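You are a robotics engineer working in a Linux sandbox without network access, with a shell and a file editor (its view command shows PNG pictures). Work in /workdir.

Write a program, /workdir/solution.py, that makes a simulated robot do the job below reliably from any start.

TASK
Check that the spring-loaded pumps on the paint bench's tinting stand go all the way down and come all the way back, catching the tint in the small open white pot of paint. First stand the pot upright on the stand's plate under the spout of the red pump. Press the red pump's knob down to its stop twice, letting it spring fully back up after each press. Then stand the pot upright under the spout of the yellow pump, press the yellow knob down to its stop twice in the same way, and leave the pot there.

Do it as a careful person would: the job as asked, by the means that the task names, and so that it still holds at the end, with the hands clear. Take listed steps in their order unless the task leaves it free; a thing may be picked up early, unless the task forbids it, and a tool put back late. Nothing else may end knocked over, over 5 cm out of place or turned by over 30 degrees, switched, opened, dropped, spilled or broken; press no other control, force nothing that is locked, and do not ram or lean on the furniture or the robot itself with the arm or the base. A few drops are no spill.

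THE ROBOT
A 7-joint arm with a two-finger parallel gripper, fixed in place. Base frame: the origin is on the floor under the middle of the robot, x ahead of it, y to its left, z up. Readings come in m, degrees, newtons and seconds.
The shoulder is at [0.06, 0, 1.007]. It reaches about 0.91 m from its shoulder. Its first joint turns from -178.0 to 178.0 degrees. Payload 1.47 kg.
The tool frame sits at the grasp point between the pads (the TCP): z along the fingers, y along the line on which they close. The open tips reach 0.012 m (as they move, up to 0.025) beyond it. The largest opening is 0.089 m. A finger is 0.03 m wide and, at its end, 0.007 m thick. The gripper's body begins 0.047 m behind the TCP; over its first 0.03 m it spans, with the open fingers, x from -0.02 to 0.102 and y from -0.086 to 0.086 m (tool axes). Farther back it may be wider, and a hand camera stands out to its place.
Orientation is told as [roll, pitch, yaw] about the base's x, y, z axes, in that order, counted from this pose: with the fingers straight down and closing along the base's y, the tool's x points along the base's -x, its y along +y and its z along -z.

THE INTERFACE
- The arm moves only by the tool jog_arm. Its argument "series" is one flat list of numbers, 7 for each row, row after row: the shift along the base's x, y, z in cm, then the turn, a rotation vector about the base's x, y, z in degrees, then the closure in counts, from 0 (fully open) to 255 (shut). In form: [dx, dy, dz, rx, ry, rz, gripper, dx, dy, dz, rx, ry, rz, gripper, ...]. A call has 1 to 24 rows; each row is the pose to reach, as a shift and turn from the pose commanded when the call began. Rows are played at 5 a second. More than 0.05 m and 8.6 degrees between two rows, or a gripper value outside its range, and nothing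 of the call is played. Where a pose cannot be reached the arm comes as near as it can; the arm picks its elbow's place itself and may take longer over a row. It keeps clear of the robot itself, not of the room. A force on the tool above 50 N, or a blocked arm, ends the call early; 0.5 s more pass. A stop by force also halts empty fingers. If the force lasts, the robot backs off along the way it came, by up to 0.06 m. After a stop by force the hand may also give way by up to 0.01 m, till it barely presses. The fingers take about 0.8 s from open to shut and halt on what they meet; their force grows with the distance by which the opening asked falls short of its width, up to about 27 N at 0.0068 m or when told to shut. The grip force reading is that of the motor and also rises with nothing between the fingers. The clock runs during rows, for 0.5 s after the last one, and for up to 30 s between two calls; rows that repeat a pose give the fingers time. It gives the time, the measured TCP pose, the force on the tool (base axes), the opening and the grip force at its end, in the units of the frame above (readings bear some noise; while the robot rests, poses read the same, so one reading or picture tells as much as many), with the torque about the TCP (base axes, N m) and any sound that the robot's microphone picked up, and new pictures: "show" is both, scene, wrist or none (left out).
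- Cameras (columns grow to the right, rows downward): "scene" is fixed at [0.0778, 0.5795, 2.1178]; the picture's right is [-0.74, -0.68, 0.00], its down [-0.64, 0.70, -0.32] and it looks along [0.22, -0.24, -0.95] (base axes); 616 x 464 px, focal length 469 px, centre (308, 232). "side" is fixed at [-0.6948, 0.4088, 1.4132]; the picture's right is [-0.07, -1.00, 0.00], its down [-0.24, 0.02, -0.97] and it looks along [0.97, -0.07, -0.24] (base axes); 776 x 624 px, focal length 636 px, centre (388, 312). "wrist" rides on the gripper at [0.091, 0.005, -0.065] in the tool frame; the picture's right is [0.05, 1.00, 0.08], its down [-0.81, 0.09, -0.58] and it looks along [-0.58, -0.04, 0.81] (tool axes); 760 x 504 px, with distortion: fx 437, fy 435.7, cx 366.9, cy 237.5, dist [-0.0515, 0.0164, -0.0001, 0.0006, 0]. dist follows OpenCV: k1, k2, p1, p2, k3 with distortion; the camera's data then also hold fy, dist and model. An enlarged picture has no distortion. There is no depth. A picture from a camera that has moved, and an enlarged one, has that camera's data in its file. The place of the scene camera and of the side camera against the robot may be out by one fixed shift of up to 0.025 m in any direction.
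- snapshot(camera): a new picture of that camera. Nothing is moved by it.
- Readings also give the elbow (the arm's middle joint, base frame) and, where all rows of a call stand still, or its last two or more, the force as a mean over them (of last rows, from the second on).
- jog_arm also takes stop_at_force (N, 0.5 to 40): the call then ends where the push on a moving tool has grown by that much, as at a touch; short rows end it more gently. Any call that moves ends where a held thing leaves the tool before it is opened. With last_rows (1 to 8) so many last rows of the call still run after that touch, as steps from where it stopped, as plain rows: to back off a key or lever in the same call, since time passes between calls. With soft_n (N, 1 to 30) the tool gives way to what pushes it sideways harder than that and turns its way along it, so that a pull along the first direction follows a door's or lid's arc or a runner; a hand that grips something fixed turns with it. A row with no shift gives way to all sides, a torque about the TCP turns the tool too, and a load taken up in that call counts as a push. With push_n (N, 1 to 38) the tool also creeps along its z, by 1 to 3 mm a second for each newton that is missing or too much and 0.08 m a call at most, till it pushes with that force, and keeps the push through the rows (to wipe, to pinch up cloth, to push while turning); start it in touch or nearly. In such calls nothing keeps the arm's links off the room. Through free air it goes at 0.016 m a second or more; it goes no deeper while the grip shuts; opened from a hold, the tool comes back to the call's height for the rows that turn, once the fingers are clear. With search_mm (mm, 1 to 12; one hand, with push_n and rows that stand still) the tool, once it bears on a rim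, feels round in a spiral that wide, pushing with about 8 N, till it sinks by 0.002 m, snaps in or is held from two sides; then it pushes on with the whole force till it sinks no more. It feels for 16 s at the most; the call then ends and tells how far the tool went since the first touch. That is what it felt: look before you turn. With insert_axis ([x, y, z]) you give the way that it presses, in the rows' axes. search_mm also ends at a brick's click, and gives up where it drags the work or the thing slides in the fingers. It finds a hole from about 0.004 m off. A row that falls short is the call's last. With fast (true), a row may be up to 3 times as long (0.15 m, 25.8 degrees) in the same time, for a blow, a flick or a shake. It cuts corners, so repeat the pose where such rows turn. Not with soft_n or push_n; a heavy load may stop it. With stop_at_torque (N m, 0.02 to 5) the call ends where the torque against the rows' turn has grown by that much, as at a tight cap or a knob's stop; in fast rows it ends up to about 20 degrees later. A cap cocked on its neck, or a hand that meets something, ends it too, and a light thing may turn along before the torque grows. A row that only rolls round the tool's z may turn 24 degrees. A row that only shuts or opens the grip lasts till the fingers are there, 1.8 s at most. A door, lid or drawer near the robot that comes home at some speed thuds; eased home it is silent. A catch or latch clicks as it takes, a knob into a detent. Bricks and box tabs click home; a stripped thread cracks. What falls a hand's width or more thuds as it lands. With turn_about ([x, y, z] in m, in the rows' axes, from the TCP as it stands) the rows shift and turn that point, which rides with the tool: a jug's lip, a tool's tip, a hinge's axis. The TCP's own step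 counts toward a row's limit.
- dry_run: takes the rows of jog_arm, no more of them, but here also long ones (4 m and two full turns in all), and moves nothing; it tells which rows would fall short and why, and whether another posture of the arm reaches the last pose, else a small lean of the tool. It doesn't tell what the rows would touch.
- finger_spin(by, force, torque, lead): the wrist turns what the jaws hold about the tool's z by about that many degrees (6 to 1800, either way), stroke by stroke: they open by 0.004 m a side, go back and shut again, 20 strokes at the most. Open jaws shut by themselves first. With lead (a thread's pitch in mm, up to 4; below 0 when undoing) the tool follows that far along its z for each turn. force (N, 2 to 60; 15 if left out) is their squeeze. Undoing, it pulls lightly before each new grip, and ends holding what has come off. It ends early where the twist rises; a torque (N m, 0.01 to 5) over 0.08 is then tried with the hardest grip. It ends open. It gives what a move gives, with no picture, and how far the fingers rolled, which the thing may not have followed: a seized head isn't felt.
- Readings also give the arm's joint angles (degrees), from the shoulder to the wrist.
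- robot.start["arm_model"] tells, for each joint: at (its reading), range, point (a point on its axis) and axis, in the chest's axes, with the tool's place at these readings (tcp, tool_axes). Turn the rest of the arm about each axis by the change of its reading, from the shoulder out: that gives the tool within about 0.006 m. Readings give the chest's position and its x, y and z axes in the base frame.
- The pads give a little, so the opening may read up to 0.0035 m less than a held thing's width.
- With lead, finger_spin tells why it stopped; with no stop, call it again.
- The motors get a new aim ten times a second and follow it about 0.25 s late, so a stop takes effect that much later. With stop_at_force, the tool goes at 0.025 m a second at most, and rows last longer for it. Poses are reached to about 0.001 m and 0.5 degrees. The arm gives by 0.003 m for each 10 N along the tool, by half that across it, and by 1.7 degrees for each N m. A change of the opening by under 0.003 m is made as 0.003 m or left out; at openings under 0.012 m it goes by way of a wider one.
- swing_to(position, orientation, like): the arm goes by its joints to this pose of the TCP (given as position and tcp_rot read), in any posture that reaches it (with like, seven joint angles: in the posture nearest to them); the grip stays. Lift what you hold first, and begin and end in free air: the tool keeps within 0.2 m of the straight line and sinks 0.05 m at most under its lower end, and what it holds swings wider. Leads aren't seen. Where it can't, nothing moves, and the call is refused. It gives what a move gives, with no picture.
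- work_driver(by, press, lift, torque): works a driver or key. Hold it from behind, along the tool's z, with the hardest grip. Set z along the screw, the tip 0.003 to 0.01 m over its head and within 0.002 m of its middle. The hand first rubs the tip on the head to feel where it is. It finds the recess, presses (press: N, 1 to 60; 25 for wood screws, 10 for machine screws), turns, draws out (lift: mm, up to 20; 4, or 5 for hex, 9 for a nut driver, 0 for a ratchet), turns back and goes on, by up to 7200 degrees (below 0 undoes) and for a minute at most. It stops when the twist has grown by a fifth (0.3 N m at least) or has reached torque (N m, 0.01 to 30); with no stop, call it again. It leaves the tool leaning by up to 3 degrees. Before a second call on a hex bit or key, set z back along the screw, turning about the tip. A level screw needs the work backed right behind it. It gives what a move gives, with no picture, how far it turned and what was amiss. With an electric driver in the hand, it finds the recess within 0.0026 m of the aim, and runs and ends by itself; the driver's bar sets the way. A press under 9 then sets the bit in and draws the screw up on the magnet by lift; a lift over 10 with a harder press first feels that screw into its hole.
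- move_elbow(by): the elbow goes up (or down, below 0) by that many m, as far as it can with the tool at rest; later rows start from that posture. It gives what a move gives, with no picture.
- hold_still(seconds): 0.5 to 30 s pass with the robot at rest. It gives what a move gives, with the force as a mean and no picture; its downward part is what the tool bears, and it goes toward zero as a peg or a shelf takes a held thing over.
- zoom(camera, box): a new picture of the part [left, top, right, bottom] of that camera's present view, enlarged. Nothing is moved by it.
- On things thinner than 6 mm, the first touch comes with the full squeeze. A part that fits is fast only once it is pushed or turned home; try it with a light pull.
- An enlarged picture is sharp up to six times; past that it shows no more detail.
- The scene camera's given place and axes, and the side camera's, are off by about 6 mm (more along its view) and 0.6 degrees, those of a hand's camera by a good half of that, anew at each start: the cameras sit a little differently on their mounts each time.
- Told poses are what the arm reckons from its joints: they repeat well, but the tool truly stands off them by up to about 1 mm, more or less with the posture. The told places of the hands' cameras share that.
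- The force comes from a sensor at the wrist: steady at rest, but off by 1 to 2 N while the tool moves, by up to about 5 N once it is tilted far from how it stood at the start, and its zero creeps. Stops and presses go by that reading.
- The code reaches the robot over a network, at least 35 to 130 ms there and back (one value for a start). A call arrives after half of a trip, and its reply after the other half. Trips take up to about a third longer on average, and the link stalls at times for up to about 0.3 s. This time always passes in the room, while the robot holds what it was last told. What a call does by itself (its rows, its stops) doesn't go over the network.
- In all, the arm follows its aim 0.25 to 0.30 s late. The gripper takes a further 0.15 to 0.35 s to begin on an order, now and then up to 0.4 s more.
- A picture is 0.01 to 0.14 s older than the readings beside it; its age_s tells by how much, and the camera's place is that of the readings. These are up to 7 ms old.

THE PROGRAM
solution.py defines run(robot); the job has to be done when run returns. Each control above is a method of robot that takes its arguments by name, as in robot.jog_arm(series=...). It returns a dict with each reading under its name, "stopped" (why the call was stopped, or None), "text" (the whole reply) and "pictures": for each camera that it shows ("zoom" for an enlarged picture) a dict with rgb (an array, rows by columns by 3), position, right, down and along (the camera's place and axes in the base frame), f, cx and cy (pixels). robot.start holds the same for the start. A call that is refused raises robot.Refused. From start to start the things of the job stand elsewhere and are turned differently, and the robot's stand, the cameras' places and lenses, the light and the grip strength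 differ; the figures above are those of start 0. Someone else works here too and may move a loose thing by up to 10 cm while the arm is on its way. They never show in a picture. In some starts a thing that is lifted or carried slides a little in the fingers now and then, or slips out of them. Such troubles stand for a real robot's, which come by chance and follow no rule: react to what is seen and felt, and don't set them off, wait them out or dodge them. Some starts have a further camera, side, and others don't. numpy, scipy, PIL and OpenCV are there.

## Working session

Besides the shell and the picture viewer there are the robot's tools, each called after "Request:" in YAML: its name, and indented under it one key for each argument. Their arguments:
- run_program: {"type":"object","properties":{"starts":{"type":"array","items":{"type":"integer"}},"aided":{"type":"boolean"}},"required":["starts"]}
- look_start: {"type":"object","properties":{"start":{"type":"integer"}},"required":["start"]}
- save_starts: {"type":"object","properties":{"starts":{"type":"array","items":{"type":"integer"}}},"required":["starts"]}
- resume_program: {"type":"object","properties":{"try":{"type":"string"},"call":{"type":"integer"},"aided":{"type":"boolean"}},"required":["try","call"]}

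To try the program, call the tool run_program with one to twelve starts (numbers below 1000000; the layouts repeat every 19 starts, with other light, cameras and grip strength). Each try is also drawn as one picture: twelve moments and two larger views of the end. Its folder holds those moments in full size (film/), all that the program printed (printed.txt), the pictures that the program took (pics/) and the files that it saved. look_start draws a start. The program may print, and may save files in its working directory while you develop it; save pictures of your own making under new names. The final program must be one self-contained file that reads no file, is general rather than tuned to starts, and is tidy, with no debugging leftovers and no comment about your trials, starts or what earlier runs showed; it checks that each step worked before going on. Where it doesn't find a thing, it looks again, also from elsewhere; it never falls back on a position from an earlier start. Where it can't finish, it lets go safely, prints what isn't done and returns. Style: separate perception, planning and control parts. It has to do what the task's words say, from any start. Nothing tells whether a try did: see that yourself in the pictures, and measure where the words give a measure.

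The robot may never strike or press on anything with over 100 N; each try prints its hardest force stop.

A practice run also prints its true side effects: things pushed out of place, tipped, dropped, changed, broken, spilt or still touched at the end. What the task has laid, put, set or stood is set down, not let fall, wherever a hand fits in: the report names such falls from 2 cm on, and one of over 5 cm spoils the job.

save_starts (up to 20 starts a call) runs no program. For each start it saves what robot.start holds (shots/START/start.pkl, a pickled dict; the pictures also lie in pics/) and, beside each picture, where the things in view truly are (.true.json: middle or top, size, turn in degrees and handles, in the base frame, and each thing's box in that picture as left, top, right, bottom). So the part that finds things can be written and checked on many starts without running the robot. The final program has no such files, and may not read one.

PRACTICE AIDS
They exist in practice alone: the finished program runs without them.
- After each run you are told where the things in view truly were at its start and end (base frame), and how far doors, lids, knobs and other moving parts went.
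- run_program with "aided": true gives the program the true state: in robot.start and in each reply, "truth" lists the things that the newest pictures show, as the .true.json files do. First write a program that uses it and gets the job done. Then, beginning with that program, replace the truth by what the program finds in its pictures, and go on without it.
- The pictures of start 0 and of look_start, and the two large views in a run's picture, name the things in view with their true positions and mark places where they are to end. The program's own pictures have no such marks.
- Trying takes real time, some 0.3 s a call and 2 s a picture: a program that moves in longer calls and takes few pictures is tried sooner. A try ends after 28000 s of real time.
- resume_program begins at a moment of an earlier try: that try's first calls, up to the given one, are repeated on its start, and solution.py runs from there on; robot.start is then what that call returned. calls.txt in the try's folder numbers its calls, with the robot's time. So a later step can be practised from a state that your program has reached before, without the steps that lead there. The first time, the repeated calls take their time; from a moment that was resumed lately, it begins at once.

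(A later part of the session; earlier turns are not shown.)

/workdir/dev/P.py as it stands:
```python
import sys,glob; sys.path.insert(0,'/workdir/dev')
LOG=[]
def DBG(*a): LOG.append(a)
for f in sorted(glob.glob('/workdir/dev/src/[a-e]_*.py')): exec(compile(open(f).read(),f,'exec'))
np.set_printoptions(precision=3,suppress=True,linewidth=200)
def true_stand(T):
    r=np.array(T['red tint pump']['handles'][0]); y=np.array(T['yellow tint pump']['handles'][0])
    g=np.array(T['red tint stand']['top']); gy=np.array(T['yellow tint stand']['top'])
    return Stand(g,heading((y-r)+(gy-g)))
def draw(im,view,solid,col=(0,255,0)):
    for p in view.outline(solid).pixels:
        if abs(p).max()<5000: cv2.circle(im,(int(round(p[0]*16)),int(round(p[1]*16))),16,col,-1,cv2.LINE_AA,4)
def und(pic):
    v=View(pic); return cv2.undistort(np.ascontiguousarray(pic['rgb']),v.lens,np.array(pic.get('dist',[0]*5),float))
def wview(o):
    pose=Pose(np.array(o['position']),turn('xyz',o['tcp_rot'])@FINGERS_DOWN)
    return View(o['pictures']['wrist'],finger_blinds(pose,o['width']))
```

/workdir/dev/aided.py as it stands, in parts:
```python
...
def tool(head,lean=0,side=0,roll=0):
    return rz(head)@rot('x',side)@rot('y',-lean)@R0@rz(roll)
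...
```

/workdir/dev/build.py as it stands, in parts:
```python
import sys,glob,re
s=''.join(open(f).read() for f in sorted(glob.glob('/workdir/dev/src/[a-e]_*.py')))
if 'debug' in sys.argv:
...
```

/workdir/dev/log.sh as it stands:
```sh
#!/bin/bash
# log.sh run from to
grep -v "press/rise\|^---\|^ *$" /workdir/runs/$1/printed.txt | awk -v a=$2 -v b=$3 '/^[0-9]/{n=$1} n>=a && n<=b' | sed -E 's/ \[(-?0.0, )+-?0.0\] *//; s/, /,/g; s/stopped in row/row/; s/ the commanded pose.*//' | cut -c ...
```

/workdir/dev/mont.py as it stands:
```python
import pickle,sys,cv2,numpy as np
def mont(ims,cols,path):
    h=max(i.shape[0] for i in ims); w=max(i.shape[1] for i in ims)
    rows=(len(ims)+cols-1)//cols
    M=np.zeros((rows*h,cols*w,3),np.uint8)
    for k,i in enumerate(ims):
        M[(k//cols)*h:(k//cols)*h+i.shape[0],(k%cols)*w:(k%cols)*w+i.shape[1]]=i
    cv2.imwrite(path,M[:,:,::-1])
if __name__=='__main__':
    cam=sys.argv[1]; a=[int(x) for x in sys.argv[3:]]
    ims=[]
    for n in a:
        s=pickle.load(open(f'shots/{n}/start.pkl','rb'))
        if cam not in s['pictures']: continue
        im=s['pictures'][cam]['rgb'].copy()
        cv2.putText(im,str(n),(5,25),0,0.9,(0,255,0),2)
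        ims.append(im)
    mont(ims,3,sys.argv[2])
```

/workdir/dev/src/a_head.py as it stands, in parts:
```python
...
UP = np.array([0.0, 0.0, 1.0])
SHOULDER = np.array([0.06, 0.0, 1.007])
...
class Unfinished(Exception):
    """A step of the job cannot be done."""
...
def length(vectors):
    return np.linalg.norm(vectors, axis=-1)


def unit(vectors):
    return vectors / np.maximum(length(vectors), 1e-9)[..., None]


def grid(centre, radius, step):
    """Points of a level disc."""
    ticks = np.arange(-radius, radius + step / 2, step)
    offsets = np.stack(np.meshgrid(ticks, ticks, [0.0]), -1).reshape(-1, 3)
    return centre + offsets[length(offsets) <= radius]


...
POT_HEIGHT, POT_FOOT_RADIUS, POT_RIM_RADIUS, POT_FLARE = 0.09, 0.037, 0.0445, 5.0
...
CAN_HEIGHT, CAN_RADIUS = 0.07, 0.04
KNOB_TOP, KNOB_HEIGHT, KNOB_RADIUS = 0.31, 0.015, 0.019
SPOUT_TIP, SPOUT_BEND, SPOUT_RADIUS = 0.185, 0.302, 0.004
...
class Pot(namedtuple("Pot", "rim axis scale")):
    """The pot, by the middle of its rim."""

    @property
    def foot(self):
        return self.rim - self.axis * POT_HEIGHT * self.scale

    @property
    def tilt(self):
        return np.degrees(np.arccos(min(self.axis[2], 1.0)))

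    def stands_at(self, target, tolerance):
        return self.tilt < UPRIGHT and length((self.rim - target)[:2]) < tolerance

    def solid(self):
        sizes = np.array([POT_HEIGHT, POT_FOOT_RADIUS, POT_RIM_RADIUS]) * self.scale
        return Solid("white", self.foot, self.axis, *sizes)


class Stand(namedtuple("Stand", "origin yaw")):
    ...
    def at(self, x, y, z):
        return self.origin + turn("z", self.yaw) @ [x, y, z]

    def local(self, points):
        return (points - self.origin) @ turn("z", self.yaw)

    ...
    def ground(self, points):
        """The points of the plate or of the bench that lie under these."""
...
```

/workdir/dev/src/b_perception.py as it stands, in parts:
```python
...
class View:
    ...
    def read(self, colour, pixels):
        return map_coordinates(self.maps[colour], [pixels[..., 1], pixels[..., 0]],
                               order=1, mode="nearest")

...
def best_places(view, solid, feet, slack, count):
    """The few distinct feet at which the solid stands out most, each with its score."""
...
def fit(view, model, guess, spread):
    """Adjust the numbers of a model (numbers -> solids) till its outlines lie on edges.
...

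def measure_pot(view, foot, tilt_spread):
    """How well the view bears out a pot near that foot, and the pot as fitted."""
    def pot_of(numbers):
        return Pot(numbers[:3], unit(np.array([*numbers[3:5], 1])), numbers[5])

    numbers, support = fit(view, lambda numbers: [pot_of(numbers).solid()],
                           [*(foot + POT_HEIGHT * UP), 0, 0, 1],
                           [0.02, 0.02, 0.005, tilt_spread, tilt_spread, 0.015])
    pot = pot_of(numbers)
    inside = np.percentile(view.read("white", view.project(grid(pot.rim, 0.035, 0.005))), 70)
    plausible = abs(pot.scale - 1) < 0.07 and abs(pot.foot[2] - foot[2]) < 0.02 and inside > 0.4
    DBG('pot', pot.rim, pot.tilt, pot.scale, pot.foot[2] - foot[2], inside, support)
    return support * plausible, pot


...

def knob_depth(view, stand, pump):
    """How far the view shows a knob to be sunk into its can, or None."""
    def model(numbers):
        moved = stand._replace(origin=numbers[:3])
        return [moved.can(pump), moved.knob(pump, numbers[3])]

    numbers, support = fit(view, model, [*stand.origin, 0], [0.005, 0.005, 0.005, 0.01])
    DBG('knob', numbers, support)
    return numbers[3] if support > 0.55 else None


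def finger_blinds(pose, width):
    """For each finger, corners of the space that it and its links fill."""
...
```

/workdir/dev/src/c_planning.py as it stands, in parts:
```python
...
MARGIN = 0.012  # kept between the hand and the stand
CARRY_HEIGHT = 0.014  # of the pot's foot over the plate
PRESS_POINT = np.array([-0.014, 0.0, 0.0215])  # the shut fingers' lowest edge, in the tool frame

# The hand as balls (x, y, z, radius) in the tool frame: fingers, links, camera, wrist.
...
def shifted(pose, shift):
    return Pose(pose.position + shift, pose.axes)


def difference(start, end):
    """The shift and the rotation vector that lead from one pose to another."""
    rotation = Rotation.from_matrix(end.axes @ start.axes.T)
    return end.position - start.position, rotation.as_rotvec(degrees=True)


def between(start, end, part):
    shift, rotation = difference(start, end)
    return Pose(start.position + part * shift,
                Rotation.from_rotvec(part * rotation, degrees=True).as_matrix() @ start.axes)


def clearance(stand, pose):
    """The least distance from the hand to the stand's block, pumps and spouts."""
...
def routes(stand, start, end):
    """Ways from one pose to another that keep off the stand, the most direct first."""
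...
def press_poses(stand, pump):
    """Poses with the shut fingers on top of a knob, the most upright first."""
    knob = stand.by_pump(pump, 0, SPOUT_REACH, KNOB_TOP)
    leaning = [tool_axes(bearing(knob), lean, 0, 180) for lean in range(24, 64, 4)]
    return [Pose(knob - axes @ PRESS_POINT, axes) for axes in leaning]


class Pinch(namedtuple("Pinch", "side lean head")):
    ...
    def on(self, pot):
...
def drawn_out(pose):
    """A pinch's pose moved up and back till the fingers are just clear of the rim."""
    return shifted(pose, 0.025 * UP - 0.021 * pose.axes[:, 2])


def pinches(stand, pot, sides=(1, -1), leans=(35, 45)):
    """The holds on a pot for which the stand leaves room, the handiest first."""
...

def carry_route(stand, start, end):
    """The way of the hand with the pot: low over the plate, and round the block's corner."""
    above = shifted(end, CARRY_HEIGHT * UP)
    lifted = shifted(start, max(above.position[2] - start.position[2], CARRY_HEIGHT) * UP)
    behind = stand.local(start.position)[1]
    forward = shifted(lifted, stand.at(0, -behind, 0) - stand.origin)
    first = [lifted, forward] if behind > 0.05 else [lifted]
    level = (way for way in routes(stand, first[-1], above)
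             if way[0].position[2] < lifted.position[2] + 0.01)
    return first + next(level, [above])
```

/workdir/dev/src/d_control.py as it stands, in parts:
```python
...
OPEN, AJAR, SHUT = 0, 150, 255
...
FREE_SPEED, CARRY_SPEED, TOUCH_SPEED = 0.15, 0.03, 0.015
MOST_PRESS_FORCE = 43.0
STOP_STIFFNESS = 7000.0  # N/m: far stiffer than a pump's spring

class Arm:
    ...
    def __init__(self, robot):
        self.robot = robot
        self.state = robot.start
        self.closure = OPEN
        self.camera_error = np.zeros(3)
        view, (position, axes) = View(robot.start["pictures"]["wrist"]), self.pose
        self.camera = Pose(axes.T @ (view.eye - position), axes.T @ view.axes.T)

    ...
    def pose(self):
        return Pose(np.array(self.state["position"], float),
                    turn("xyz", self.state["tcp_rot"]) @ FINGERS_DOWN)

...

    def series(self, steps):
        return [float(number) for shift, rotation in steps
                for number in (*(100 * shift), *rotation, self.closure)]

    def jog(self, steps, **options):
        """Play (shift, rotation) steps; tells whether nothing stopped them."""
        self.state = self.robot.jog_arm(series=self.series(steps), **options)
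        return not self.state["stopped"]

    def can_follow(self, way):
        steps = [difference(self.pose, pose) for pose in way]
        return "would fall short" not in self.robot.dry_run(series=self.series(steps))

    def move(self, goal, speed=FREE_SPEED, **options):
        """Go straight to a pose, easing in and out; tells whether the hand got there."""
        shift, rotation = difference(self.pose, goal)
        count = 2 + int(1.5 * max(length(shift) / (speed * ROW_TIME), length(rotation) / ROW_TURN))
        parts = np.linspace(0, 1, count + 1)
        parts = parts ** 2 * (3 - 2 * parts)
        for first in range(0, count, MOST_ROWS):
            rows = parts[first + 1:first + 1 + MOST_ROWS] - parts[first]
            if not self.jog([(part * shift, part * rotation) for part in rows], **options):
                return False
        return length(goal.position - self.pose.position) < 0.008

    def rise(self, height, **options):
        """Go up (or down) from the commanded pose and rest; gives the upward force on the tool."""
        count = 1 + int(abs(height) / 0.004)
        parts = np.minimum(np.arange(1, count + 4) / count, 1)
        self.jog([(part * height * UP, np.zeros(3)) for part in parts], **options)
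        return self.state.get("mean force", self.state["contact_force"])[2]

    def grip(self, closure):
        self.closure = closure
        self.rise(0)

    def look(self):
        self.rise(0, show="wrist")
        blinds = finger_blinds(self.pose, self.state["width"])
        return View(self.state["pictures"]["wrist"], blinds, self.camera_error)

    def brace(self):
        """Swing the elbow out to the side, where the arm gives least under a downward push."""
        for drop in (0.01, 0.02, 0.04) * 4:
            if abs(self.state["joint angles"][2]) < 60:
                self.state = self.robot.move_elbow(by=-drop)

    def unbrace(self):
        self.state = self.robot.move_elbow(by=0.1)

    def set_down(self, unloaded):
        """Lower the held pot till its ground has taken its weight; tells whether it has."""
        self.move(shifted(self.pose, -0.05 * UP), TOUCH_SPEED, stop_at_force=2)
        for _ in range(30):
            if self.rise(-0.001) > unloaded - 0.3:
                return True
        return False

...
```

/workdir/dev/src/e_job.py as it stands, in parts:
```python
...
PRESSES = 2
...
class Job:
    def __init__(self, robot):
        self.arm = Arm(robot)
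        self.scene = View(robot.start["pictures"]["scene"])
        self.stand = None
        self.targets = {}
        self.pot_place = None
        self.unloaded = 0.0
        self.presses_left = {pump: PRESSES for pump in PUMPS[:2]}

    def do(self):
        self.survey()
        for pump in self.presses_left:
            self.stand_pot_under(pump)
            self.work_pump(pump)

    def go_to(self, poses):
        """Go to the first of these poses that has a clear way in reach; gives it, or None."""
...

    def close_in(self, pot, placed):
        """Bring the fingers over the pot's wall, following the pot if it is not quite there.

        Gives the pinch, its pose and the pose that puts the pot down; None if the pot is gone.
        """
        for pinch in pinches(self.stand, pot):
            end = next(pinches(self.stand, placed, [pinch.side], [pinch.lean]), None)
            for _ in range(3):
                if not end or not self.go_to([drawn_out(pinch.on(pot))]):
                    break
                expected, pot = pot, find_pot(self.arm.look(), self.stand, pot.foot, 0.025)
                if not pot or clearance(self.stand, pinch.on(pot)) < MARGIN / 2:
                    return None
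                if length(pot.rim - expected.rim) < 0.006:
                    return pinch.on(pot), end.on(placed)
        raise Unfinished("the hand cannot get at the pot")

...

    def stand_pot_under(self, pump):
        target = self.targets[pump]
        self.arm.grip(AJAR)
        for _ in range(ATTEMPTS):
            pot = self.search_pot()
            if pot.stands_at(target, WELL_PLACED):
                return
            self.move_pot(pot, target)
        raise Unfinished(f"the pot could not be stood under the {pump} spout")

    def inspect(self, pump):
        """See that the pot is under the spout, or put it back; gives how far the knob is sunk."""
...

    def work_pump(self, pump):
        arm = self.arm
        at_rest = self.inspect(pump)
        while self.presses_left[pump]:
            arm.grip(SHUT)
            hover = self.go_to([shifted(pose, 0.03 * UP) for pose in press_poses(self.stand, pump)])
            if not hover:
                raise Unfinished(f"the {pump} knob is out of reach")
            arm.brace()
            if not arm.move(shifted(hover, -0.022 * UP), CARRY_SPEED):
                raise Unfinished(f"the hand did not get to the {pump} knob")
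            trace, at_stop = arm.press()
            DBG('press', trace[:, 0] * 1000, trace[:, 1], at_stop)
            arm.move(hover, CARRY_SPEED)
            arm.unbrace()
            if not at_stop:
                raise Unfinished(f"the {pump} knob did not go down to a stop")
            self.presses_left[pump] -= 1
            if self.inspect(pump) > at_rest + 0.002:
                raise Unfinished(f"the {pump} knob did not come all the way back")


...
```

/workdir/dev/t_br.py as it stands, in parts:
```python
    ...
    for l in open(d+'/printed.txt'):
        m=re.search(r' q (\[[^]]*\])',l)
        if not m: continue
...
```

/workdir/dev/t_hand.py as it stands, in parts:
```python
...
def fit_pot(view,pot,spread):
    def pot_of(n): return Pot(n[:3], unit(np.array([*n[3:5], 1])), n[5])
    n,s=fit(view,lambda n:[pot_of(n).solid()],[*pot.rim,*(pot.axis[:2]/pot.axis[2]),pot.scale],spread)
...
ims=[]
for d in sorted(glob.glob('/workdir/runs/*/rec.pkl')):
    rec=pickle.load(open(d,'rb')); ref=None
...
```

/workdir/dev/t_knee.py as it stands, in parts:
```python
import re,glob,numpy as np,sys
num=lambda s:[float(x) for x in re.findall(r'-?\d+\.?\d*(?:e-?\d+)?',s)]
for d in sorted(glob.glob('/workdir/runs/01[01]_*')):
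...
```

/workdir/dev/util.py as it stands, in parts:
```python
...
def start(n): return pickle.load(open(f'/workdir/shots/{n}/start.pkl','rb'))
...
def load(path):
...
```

View /workdir/dev/a.png

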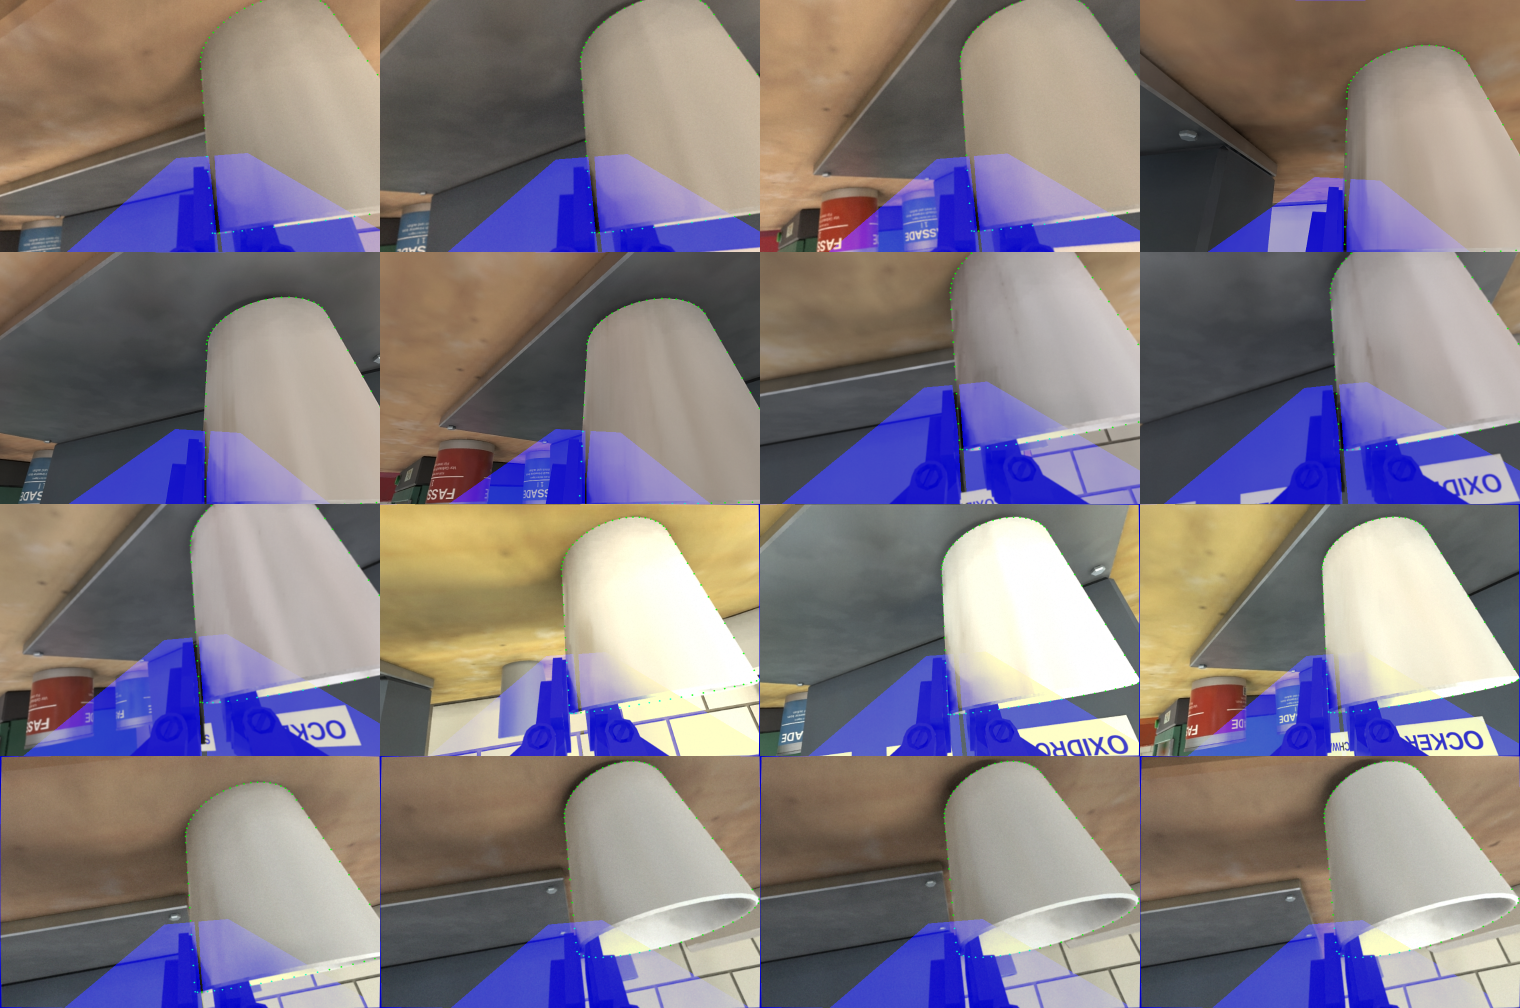

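```bash
cd /workdir; python - <<'E'
import glob,json,pickle,sys,numpy as np
sys.path.insert(0,'dev')
from P import *
tr=set(); rows=[]
for d in sorted(glob.glob('shots/*'),key=lambda s:int(s[6:])):
    T={}
    for f in glob.glob(d+'/pics/*.true.json'): T.update({t['name']:t for t in json.load(open(f))['things']})
    tr|={tuple(t['shut_open']) for t in T.values() if 'shut_open' in t}
    s=pickle.load(open(d+'/start.pkl','rb')); ts=true_stand(T); n=int(d[6:])
    p=T.get('tinting pot')
    rows.append((n%19,n,ts.local(np.array(p['centre'])) if p else None,p and p['size'],ts.local(SHOULDER),ts.local(np.array(s['position'])),round(ts.yaw)))
print(tr)
for r in sorted(rows,key=lambda r:r[:2]):
    if r[1]<19 or r[1]>500040: print(*r)
E
python dev/mont.py scene dev/a.png 2 7 11 14 16 18
```

```text
{(0.0, 0.013)}
0 0 [-0.33  -0.073  0.03 ] [0.09, 0.088, 0.09] [ 0.074 -0.452  0.11 ] [ 0.2   -0.216  0.333] -44
0 500042 [-0.33  -0.073  0.03 ] [0.09, 0.088, 0.09] [ 0.074 -0.452  0.11 ] [ 0.199 -0.216  0.333] -44
1 1 [-0.255 -0.188  0.03 ] [0.09, 0.088, 0.09] [ 0.068 -0.494  0.118] [-0.087 -0.276  0.34 ] -128
1 500043 [-0.255 -0.188  0.03 ] [0.09, 0.088, 0.09] [ 0.068 -0.494  0.118] [-0.086 -0.276  0.341] -128
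2 2 [-0.194 -0.045  0.03 ] [0.09, 0.088, 0.09] [ 0.1   -0.478  0.12 ] [ 0.322 -0.33   0.343] -42
2 500044 [-0.194 -0.045  0.03 ] [0.09, 0.088, 0.09] [ 0.1   -0.478  0.12 ] [ 0.224 -0.241  0.342] -42
3 3 [-0.224  0.096  0.03 ] [0.09, 0.088, 0.09] [-0.011 -0.507  0.114] [-0.234 -0.361  0.336] -140
3 500045 [-0.224  0.096  0.03 ] [0.09, 0.088, 0.09] [-0.011 -0.507  0.114] [-0.233 -0.361  0.336] -140
4 4 [-0.122 -0.114  0.03 ] [0.09, 0.088, 0.09] [ 0.07  -0.471  0.117] [-0.077 -0.249  0.34 ] -130
4 500046 [-0.122 -0.114  0.03 ] [0.09, 0.088, 0.09] [ 0.07  -0.471  0.117] [-0.078 -0.249  0.339] -130
5 5 [-0.359 -0.097  0.031] [0.09, 0.088, 0.09] [ 0.014 -0.476  0.115] [-0.219 -0.347  0.338] -142
5 500047 [-0.359 -0.097  0.031] [0.09, 0.088, 0.09] [ 0.014 -0.476  0.115] [-0.219 -0.347  0.338] -142
6 6 [-0.326 -0.146  0.031] [0.09, 0.088, 0.09] [ 0.047 -0.461  0.111] [ 0.036 -0.194  0.334] -92
6 500048 [-0.326 -0.146  0.031] [0.09, 0.088, 0.09] [ 0.047 -0.461  0.111] [ 0.036 -0.195  0.334] -92
7 7 [-0.417 -0.165  0.03 ] [0.09, 0.088, 0.09] [ 0.109 -0.457  0.102] [ 0.064 -0.194  0.324] -96
7 500049 [-0.417 -0.165  0.03 ] [0.09, 0.088, 0.09] [ 0.109 -0.457  0.102] [ 0.063 -0.194  0.324] -96
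8 8 [-0.244 -0.02   0.03 ] [0.09, 0.088, 0.09] [ 0.014 -0.486  0.117] [-0.214 -0.348  0.339] -135
8 500050 [-0.244 -0.02   0.03 ] [0.09, 0.088, 0.09] [ 0.014 -0.486  0.117] [-0.215 -0.348  0.339] -135
9 9 [-0.133 -0.171  0.03 ] [0.09, 0.088, 0.09] [ 0.069 -0.529  0.107] [-0.08  -0.308  0.33 ] -137
9 500051 [-0.133 -0.171  0.03 ] [0.09, 0.088, 0.09] [ 0.069 -0.529  0.107] [-0.081 -0.308  0.329] -137
10 10 [-0.053 -0.141  0.03 ] [0.09, 0.088, 0.09] [ 0.004 -0.533  0.117] [-0.218 -0.383  0.34 ] -139
10 500052 [-0.053 -0.141  0.03 ] [0.09, 0.088, 0.09] [ 0.004 -0.533  0.117] [-0.218 -0.383  0.34 ] -139
11 11 [-0.199 -0.017  0.03 ] [0.09, 0.088, 0.09] [-0.008 -0.461  0.12 ] [-0.231 -0.315  0.342] -139
11 500053 [-0.199 -0.017  0.03 ] [0.09, 0.088, 0.09] [-0.008 -0.461  0.12 ] [-0.23  -0.315  0.342] -139
12 12 [-0.066 -0.15   0.03 ] [0.09, 0.088, 0.09] [ 0.1   -0.449  0.119] [ 0.229 -0.215  0.342] -48
12 500054 [-0.066 -0.15   0.03 ] [0.09, 0.088, 0.09] [ 0.1   -0.449  0.119] [ 0.229 -0.215  0.342] -48
13 13 [-0.329 -0.024  0.03 ] [0.09, 0.088, 0.09] [ 0.013 -0.521  0.113] [-0.125 -0.293  0.336] -134
13 500055 [-0.329 -0.024  0.03 ] [0.09, 0.088, 0.09] [ 0.013 -0.521  0.113] [-0.125 -0.292  0.336] -134
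14 14 [-0.03  -0.143  0.03 ] [0.09, 0.088, 0.09] [ 0.061 -0.5    0.106] [-0.08  -0.273  0.329] -136
14 500056 [-0.03  -0.143  0.03 ] [0.09, 0.088, 0.09] [ 0.061 -0.5    0.106] [-0.081 -0.273  0.329] -136
15 15 [-0.321 -0.14   0.03 ] [0.09, 0.088, 0.09] [ 0.017 -0.463  0.108] [ 0.018 -0.196  0.331] -96
15 500057 [-0.321 -0.14   0.03 ] [0.09, 0.088, 0.09] [ 0.017 -0.463  0.108] [ 0.018 -0.196  0.331] -96
16 16 [-0.275 -0.088  0.03 ] [0.09, 0.088, 0.09] [ 0.072 -0.52   0.117] [-0.083 -0.303  0.339] -131
16 500058 [-0.275 -0.088  0.03 ] [0.09, 0.088, 0.09] [ 0.072 -0.52   0.117] [-0.084 -0.304  0.34 ] -131
17 17 [-0.239 -0.123  0.03 ] [0.09, 0.088, 0.09] [ 0.052 -0.508  0.119] [-0.184 -0.384  0.342] -132
17 500059 [-0.239 -0.123  0.03 ] [0.09, 0.088, 0.09] [ 0.052 -0.508  0.119] [-0.184 -0.384  0.341] -132
18 18 [-0.247 -0.083  0.03 ] [0.09, 0.088, 0.09] [ 0.027 -0.508  0.117] [-0.111 -0.279  0.339] -130
18 500041 [-0.247 -0.083  0.03 ] [0.09, 0.088, 0.09] [ 0.027 -0.508  0.117] [-0.204 -0.374  0.339] -130
```

View /workdir/dev/a.png

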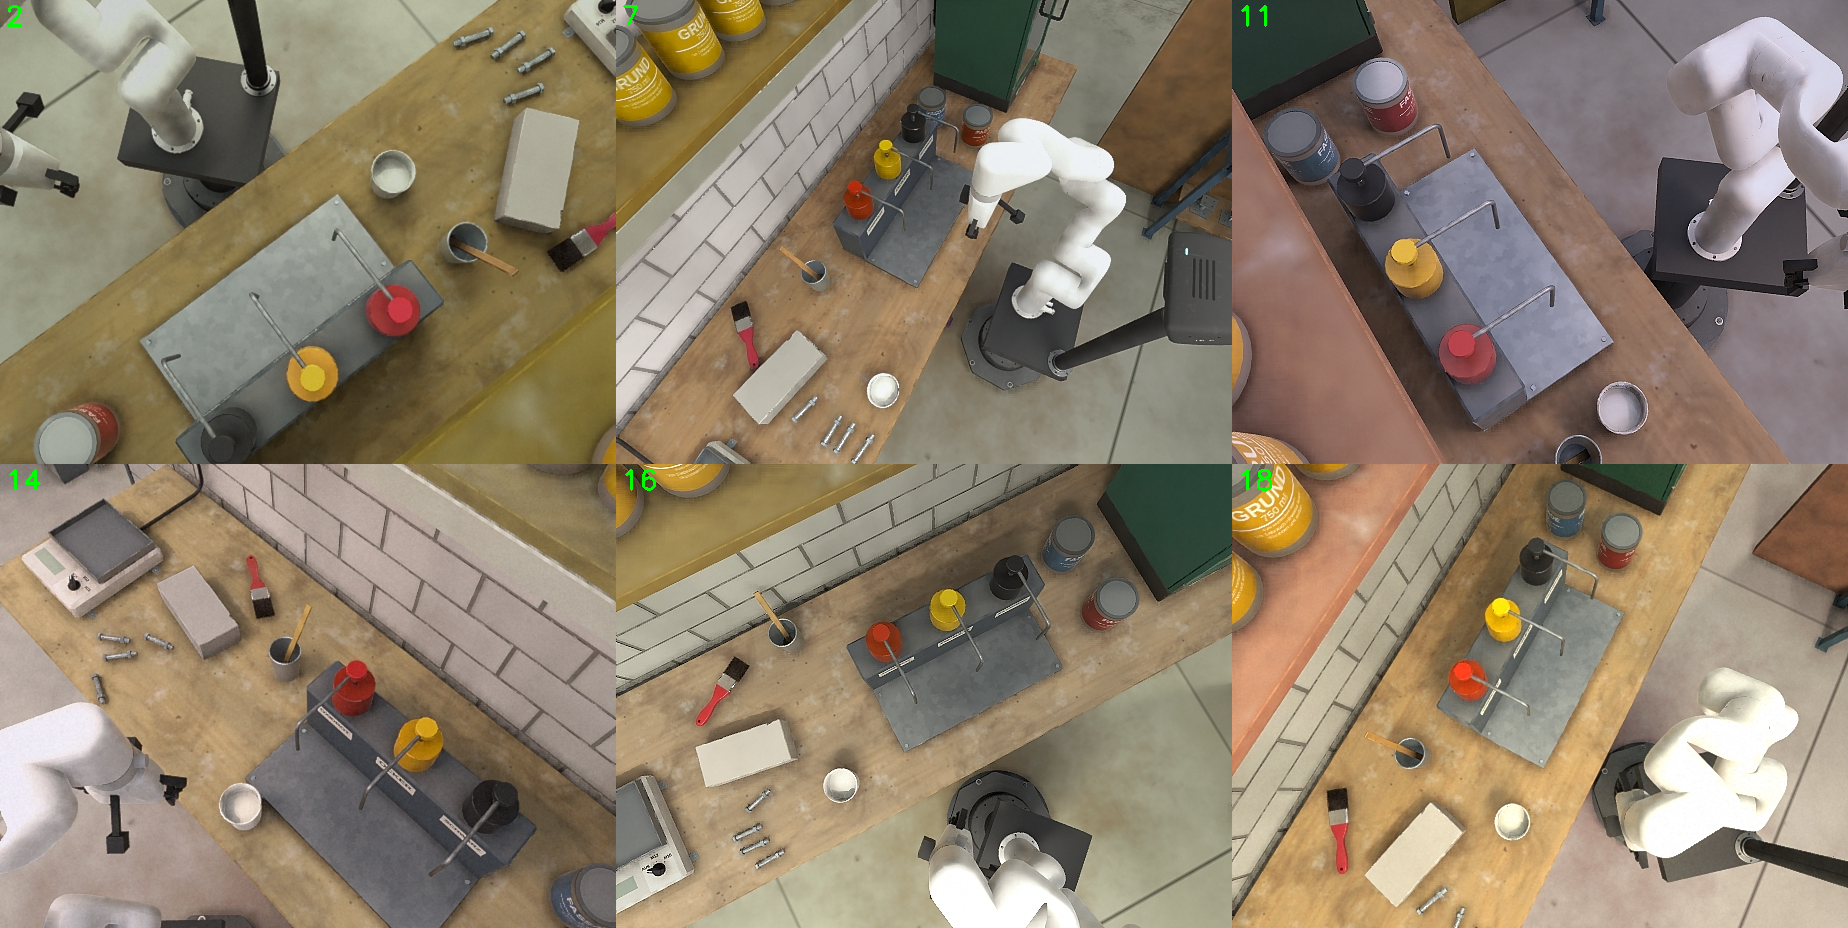

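```bash
cd /workdir; cp -r dev/src dev/src_v1; python - <<'E'
def sub(p,*pairs):
    p='dev/src/'+p; s=open(p).read()
    for a,b in zip(pairs[::2],pairs[1::2]):
        assert s.count(a)==1,(p,a)
        s=s.replace(a,b)
    open(p,'w').write(s)
def cut(p,a,b):
    s=open('dev/src/'+p).read(); i=s.index(a); return s[i:s.index(b,i)] if b else s[i:]
sub('a_head.py','''    def stands_at(self''','''    @property
    def lowest(self):
        return self.foot[2] - POT_FOOT_RADIUS * length(self.axis[:2])

    def stood_on(self, foot):
        return Pot(foot + POT_HEIGHT * self.scale * UP, UP, self.scale)

    def carried(self, start, end):
        """The pot after the hand that holds it has gone from one pose to another."""
        rotation = end.axes @ start.axes.T
        return Pot(end.position + rotation @ (self.rim - start.position), rotation @ self.axis,
                   self.scale)

    def stands_at(self''',
'KNOB_TOP, KNOB_HEIGHT, KNOB_RADIUS = 0.31, 0.015, 0.019','KNOB_TOP, KNOB_HEIGHT, KNOB_RADIUS, KNOB_STROKE = 0.31, 0.015, 0.019, 0.013')
sub('b_perception.py',cut('b_perception.py','def measure_pot','def knob_depth'),'''def fit_pot(view, guess, spread):
    """How well the view bears out a pot like the guess, and the pot as fitted.

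    The spread tells how unsure its place, its height, its tilt and its size are.
    """
    def pot_of(numbers):
        return Pot(numbers[:3], unit(guess.axis + [*numbers[3:5], 0]), numbers[5])

    numbers, support = fit(view, lambda numbers: [pot_of(numbers).solid()],
                           [*guess.rim, 0, 0, guess.scale], np.repeat(spread, [2, 1, 2, 1]))
    return support, pot_of(numbers)


def find_pot(view, stand, near, radius):
    """The pot that stands on the bench or the plate around a point, or None."""
    usual = Pot(near, UP, 1.0)
    feet = stand.ground(grid(near, radius, 0.006))
    for foot, _ in best_places(view, usual.solid(), feet, 0.007, 4):
        upright, tilted = [fit_pot(view, usual.stood_on(foot), (0.02, 0.005, tilt, 0.015))
                           for tilt in (0.004, 0.1)]
        support, pot = upright if upright[0] > max(0.7, tilted[0] - 0.1) else tilted
        DBG('pot', pot.rim, pot.tilt, pot.scale, pot.foot[2] - foot[2], upright[0], tilted[0])
        if support > 0.7 and abs(pot.scale - 1) < 0.07 and abs(pot.foot[2] - foot[2]) < 0.02:
            return pot
    return None


def pot_sag(view, pot):
    """How much lower the carried pot hangs than it should; zero if the view does not tell."""
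    fits = [fit_pot(view, pot._replace(rim=pot.rim - drop * UP), (0.005, 0.01, 0.05, 0.001))
            for drop in (0.0, 0.01, 0.02)]
    support, seen = max(fits, key=lambda found: found[0])
    DBG('sag', (pot.lowest - seen.lowest) * 1000, seen.tilt, support)
    return pot.lowest - seen.lowest if support > 0.7 else 0.0


''')
sub('c_planning.py',cut('c_planning.py','def carry_route',None),'''def carry_route(stand, pot, pinch, end):
    """The hand's way with the pot, in short stages: low over the plate, round the block."""
    upright = pinch.on(pot._replace(axis=UP))
    above = shifted(end, CARRY_HEIGHT * UP)
    way = [shifted(upright, (above.position[2] - upright.position[2]) * UP)]
    behind = stand.local(pot.rim)[1]
    if behind > 0.04:
        way.append(shifted(way[0], stand.at(0, -behind, 0) - stand.origin))
    level = (route for route in routes(stand, way[-1], above)
             if route[0].position[2] < above.position[2] + 0.01)
    way += next(level, [above])
    stages = way[:1]
    for a, b in zip(way, way[1:]):
        count = 1 + int(length(b.position - a.position) / CARRY_STAGE)
        stages += [between(a, b, (k + 1) / count) for k in range(count)]
    return stages


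def off_the_edge(stand, foot):
    """The least shift that takes the pot's foot wholly over the plate or wholly off it."""
    sole = grid(foot, POT_FOOT_RADIUS + 0.01, 0.004)
    return min((shift for shift in grid(np.zeros(3), 0.06, 0.005)
                if np.ptp(stand.ground(sole + shift)[:, 2]) < 0.001), key=length)

''','''CARRY_HEIGHT = 0.014  # of the pot's foot over the plate
''','''CARRY_HEIGHT = 0.014  # of the pot's foot over the plate
CARRY_STAGE = 0.03  # too short to tip over a pot whose foot has caught on something
''')
sub('d_control.py',cut('d_control.py','    def can_follow','    def move'),'''    def can_follow(self, way):
        """Whether the arm can go along these poses and still have some reach to spare."""
        beyond = shifted(way[-1], SPARE_REACH * unit(way[-1].position - SHOULDER))
        steps = [difference(self.pose, pose) for pose in (*way, beyond)]
        return "would fall short" not in self.robot.dry_run(series=self.series(steps))

''',
'MOST_PRESS_FORCE = 43.0\n','SPARE_REACH = 0.022\nMOST_PRESS_FORCE = 43.0\n',
cut('d_control.py','    @property\n    def holds_pot','    def series'),'''    @property
    def width(self):
        return self.state["width"]

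    @property
    def push(self):
        """The upward force on the tool."""
        return self.state.get("mean force", self.state["contact_force"])[2] - self.force_zero

    @property
    def holds_pot(self):
        return self.closure == SHUT and 0.0015 < self.width < 0.02

''',
'''        self.closure = OPEN
''','''        self.closure = OPEN
        self.force_zero = 0.0
''',
cut('d_control.py','    def rise','    def grip'),'''    def rise(self, height, **options):
        """Go up (or down) from the commanded pose and rest; tells whether nothing stopped it."""
        count = 1 + int(abs(height) / 0.004)
        parts = np.minimum(np.arange(1, count + 4) / count, 1)
        return self.jog([(part * height * UP, np.zeros(3)) for part in parts], **options)

    def zero_force(self):
        self.rise(0)
        self.force_zero += self.push

''',
'finger_blinds(self.pose, self.state["width"])','finger_blinds(self.pose, self.width)',
cut('d_control.py','    def set_down',None),'''    def set_down(self):
        """Lower the held pot till its ground has taken its weight; tells whether it has."""
        if self.push < -1:
            self.move(shifted(self.pose, -0.06 * UP), TOUCH_SPEED, stop_at_force=2)
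        for _ in range(30):
            self.rise(-0.001)
            if self.push > -0.3:
                return True
        return False

    def press(self):
        """From just over a knob, push it down and let it come up; tells whether it bottomed."""
        self.zero_force()
        start = touch = self.pose.position[2]
        depth, at_stop = 0.0, False
        while not at_stop and self.push < MOST_PRESS_FORCE and self.pose.position[2] > start - 0.04:
            height, push = self.pose.position[2], self.push
            step = 0.004 if 3 < push < 25 else 0.0025
            if push < 1:
                touch = height - step / 2
            if not self.rise(-step):
                depth = start - self.pose.position[2]
                break
            depth += step
            travel = touch - self.pose.position[2]
            at_stop = self.push - push > max(1.5, STOP_STIFFNESS * (height - self.pose.position[2]))
            DBG('step', travel * 1000, self.push, at_stop)
        self.rise(depth)
        return travel > KNOB_STROKE * (0.6 if at_stop else 0.92)

'''.replace("depth, at_stop = 0.0, False","depth, travel, at_stop = 0.0, 0.0, False"))
sub('e_job.py','''        self.unloaded = 0.0
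''','',cut('e_job.py','    def close_in','    def stand_pot_under'),'''    def close_in(self, pot, target):
        """Bring the fingers over the pot's wall, following the pot if it is not quite there.

        Gives the pot, the pinch and the pose that puts the pot down; None if the pot has gone.
        """
        placed = pot.stood_on(target)
        for pinch in pinches(self.stand, pot):
            end = next(pinches(self.stand, placed, [pinch.side], [pinch.lean]), None)
            for _ in range(3):
                if not end or not self.go_to([drawn_out(pinch.on(pot))]):
                    break
                expected, pot = pot, find_pot(self.arm.look(), self.stand, pot.foot, 0.025)
                if not pot or clearance(self.stand, pinch.on(pot)) < MARGIN / 2:
                    return None
                if length(pot.rim - expected.rim) < 0.006:
                    return pot, pinch, end.on(placed)
        raise Unfinished("the hand cannot get at the pot")

    def carry(self, pot, stages):
        """Carry the gripped pot; if it slides in the fingers, stop over the nearest flat ground."""
        arm = self.arm
        gripped, width = arm.pose, arm.width
        for stage in stages:
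            arrived = arm.move(stage, CARRY_SPEED, stop_at_force=8)
            sag = pot_sag(arm.look(), pot.carried(gripped, arm.pose))
            hangs_free = arrived and arm.push < -1.5
            if not hangs_free or sag > CARRY_HEIGHT / 2 or abs(arm.width - width) > 0.002:
                aside = off_the_edge(self.stand, pot.carried(gripped, arm.pose).foot)
                DBG('SLID', sag, arm.push, width, arm.width, aside)
                if arm.holds_pot and length(aside) > 0.001:
                    for shift in (max(sag, 0.01) * UP, aside):
                        arm.move(shifted(arm.pose, shift), CARRY_SPEED, stop_at_force=8)
                return

    def let_go(self):
        """Set down what is held and draw the fingers out of the pot; empty ones open last."""
        arm = self.arm
        if arm.holds_pot:
            if not arm.set_down():
                raise Unfinished("nothing takes the pot's weight")
            arm.grip(AJAR)
        self.pot_place = self.stand.ground(arm.pose.position)
        arm.move(drawn_out(arm.pose), CARRY_SPEED)
        arm.grip(AJAR)

    def move_pot(self, pot, target):
        """One attempt to pick the pot up and stand it on the target."""
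        arm = self.arm
        plan = self.close_in(pot, target)
        if plan is None:
            return
        pot, pinch, end = plan
        arm.zero_force()
        if arm.move(pinch.on(pot), TOUCH_SPEED, stop_at_force=4):
            arm.grip(SHUT)
        if arm.holds_pot:
            self.carry(pot, carry_route(self.stand, pot, pinch, end))
        self.let_go()

''',cut('e_job.py','    def work_pump',None),'''    def press_knob(self, pump):
        """One press; tells whether the knob went down to its stop."""
        arm = self.arm
        arm.grip(SHUT)
        hover = self.go_to([shifted(pose, 0.03 * UP) for pose in press_poses(self.stand, pump)])
        if not hover:
            raise Unfinished(f"the {pump} knob is out of reach")
        arm.brace()
        bottomed = arm.move(shifted(hover, -0.022 * UP), CARRY_SPEED) and arm.press()
        DBG('pressed', bottomed)
        arm.move(hover, CARRY_SPEED)
        arm.unbrace()
        return bottomed

    def work_pump(self, pump):
        at_rest = self.inspect(pump)
        for _ in range(2 * PRESSES):
            if self.press_knob(pump):
                self.presses_left[pump] -= 1
            if self.inspect(pump) > at_rest + 0.002:
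                raise Unfinished(f"the {pump} knob did not come all the way back")
            if not self.presses_left[pump]:
                return
        raise Unfinished(f"the {pump} knob does not go down to its stop")


def run(robot):
    job = Job(robot)
    try:
        job.do()
        print("Done: both pumps went down to their stops and came back twice.")
    except (Unfinished, robot.Refused) as reason:
        print(f"Not done: {reason}. Presses still to make: {job.presses_left}.")
''')
open('dev/ed.py','w').write('''def sub(p,*pairs):
    p='/workdir/dev/src/'+p; s=open(p).read()
    for a,b in zip(pairs[::2],pairs[1::2]):
        assert s.count(a)==1,(p,a)
        s=s.replace(a,b)
    open(p,'w').write(s)
def cut(p,a,b):
    s=open('/workdir/dev/src/'+p).read(); i=s.index(a); return s[i:s.index(b,i)] if b else s[i:]
''')
E
cat > dev/summ.py <<'E'
import sys,re,glob,pickle,os
sys.path.insert(0,'/workdir/dev')
from P import *
num=lambda s:[float(x) for x in re.findall(r'-?\d+\.?\d*(?:e-?\d+)?',s)]
for d in sorted(sum([glob.glob(f'/workdir/runs/{a}*') for a in sys.argv[1:]],[]),key=os.path.getmtime):
    L=open(d+'/printed.txt').read().splitlines(); L=[l for l in L if l.strip(' -.')]
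    print('==',os.path.basename(d),'L%d'%(int(d.split('start')[-1])%19),L[-1][:150] if not L[-1].startswith('Done') else 'Done',end=' ')
    try: T=pickle.load(open(d+'/rec.pkl','rb'))[-1][2]; ts=true_stand(T)
    except Exception: ts=None
    out=[]
    for l in L:
        if '# merged' in l:
            v=num(l)
            if ts: out.append(f'standerr {np.round(ts.local(np.array(v[:3]))*1000)} {v[3]-ts.yaw:.1f}')
        if '# spout' in l: v=num(l); out.append(f'sp {np.hypot(*v[:2])*1000:.0f}/{v[-1]:.2f}')
    out.append('stand '+' '.join('%.2f'%num(l)[-1] for l in L if '# stand' in l))
    ps=[num(l) for l in L if '# pot' in l]; ks=[num(l) for l in L if '# knob' in l]; ss=np.array([num(l) for l in L if '# sag' in l])
    if ps: out.append('pot n%d sup %.2f'%(len(ps),min(p[-2] for p in ps)))
    if len(ss): out.append('sag %.0f..%.0f tilt %.0f sup %.2f'%(ss[:,0].min(),ss[:,0].max(),ss[:,1].max(),ss[:,2].min()))
    if ks: out.append('knob '+' '.join('%.1f'%(k[3]*1000) for k in ks)+' sup %.2f'%min(k[-1] for k in ks))
    print(' | '.join(out)); out=[]; q=None; Q=[]; st=None
    for l in L:
        m=re.search(r' q (\[[^]]*\])',l)
        if m: q=eval(m.group(1)); Q.append(q)
        if '# step' in l: st=num(l); st=f'{st[0]:.1f}mm {st[1]:.0f}N {q[2]}/{q[3]} {l.split()[-1][0]}'
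        if '# pressed' in l: out.append(f'{st}{l.split()[-1][0]}')
    if Q: print('  ',' | '.join(out),'maxq',np.abs(Q).max(0),'braces',sum('/brace' in l for l in L))
    for l in L:
        if ('STOP' in l and not ('set_down/move' in l and 'as was asked' in l)) or 'sound' in l or 'Error' in l or 'SLID' in l: print('    !',re.sub(r' T \[[^]]*\]','',l)[:260])
E
python dev/build.py debug; grep -n "" runs/011_start11/calls.txt | sed -n '140,175p' | cut -c1-150; dev/log.sh 011_start11 135 175 330
```

```text
896 lines
140:140 263.6 s jog_arm
141:141 265.0 s jog_arm
142:142 266.6 s jog_arm
143:143 268.3 s jog_arm
144:144 269.9 s jog_arm
145:145 271.5 s jog_arm
146:146 273.1 s jog_arm
147:147 274.8 s jog_arm
148:148 276.4 s jog_arm
149:149 278.0 s jog_arm
150:150 279.4 s jog_arm
151:151 280.8 s jog_arm
152:152 282.3 s jog_arm
153:153 283.7 s jog_arm
154:154 287.7 s jog_arm
155:155 289.9 s jog_arm
156:156 290.8 s move_elbow
157:157 290.9 s dry_run
158:158 290.9 s dry_run
159:159 291.0 s dry_run
160:160 291.1 s dry_run
161:161 291.2 s dry_run
162:162 291.3 s dry_run
163:163 293.4 s jog_arm
164:164 293.6 s dry_run
165:165 295.7 s jog_arm
166:166 295.8 s dry_run
167:167 296.0 s dry_run
168:168 296.0 s dry_run
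169:169 296.1 s dry_run
170:170 296.2 s dry_run
171:171 296.3 s dry_run
172:172 296.4 s dry_run
173:173 296.5 s dry_run
174:174 296.6 s dry_run
175:175 296.7 s dry_run
135 do/work_pump/move 256.5 [0.3391,-0.589,1.2326] F [0.4,0.9,-0.1] T [-0.11,0.06,-0.05] w 0.0 q [-53,29,-22,41,13,86,-4] pot [0.229,-0.464,0.932] 0
   # press [1232.5 1229.8 1227.9 1224.9 1223.7 1222.5 1221.7 1220.2 1218.9 1217.7 1216.7 1215.1 1213.7 1212.8 1212.  1211.2 1210.8 1210.8] [ 0.   -0.09 -0.03  0.08  2.14  4.47  7.15 10.04 12.84 15.66 18.14 20.97 24.29 26.5  28.04 29.83 31.97 34.62] True
155 do/work_pump/move 289.9 [0.3374,-0.5858,1.252] F [0.4,0.9,0.0] T [-0.12,0.07,-0.05] w 0.0 q [-59,38,-19,21,15,96,-3] pot [0.229,-0.464,0.932] 0
156 do/work_pump/unbrace 290.8 [0.3374,-0.5859,1.2516] F [0.4,0.8,-0.2] T [-0.12,0.07,-0.04] w 0.0 q [-59,38,-19,21,15,96,-3] pot [0.229,-0.464,0.932] 0
157 dry inspect/go_to/can_follow SHORT would fall short: row 1 (row 1: joint 4 at its end (1 is at the shoulder); short by 0.279 m and 97.0 degrees; another posture of the arm reaches the last pose)
158 dry inspect/go_to/can_follow SHORT would fall short: row 1,2 (row 1: joint 4 at its end (1 is at the shoulder); short by 0.168 m and 46.0 degrees; another posture of the arm reaches the last pose)
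159 dry inspect/go_to/can_follow SHORT would fall short: row 1,2 (row 1: joint 4 at its end (1 is at the shoulder); short by 0.061 m and 11.0 degrees; another posture of the arm reaches the last pose)
160 dry inspect/go_to/can_follow SHORT would fall short: row 1 (row 1: joint 4 at its end (1 is at the shoulder); short by 0.323 m and 99.0 degrees; another posture of the arm reaches the last pose)
161 dry inspect/go_to/can_follow SHORT would fall short: row 1,2 (row 1: joint 4 at its end (1 is at the shoulder); short by 0.187 m and 48.0 degrees; another posture of the arm reaches the last pose)
162 dry inspect/go_to/can_follow SHORT would fall short: row 1,2 (row 1: joint 4 at its end (1 is at the shoulder); short by 0.066 m and 12.0 degrees; another posture of the arm reaches the last pose)
163 stand_pot_under/grip/rise 293.4 [0.3374,-0.5859,1.2517] F [0.45,0.8,-0.15] T [-0.12,0.08,-0.05] w 0.0367 q [-59,38,-19,21,15,96,-3] pot [0.229,-0.464,0.932] 0
165 search_pot/go_to/move 295.7 [0.3178,-0.5378,1.2559] F [0.6,0.6,-0.3] T [-0.1,0.09,-0.05] w 0.0367 q [-64,48,-6,-3,6,115,-29] pot [0.229,-0.464,0.932] 0
166 dry search_pot/go_to/can_follow SHORT would fall short: row 1 (row 1: joint 4 at its end (1 is at the shoulder); short by 0.206 m and 100.0 degrees; another posture of the arm reaches the last pose)
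167 dry search_pot/go_to/can_follow SHORT would fall short: row 1,2 (row 1: joint 4 at its end (1 is at the shoulder); short by 0.138 m and 50.0 degrees; another posture of the arm reaches the last pose)
168 dry search_pot/go_to/can_follow SHORT would fall short: row 1,2 (row 1: joint 4 at its end (1 is at the shoulder); short by 0.067 m and 15.0 degrees; another posture of the arm reaches the last pose)
169 dry search_pot/go_to/can_follow SHORT would fall short: row 1,2 (row 1: joint 4 at its end (1 is at the shoulder); short by 0.136 m and 57.0 degrees; another posture of the arm reaches the last pose)
170 dry search_pot/go_to/can_follow SHORT would fall short: row 1,2 (row 1: joint 4 at its end (1 is at the shoulder); short by 0.208 m and 98.0 degrees; another posture of the arm reaches the last pose)
171 dry search_pot/go_to/can_follow SHORT would fall short: row 1,2 (row 1: joint 4 at its end (1 is at the shoulder); short by 0.217 m and 58.0 degrees; another posture of the arm reaches the last pose)
172 dry search_pot/go_to/can_follow SHORT would fall short: row 1,2 (row 1: joint 4 at its end (1 is at the shoulder); short by 0.136 m and 94.0 degrees; another posture of the arm reaches the last pose)
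173 dry search_pot/go_to/can_follow SHORT would fall short: row 1,2 (row 1: joint 4 at its end (1 is at the shoulder); short by 0.177 m and 96.0 degrees; another posture of the arm reaches the last pose)
174 dry search_pot/go_to/can_follow SHORT would fall short: row 1,2 (row 1: joint 4 at its end (1 is at the shoulder); short by 0.157 m and 56.0 degrees; another posture of the arm reaches the last pose)
175 dry search_pot/go_to/can_follow SHORT would fall short: row 1,2 (row 1: joint 4 at its end (1 is at the shoulder); short by 0.23 m and 80.0 degrees; another posture of the arm reaches the last pose)
```

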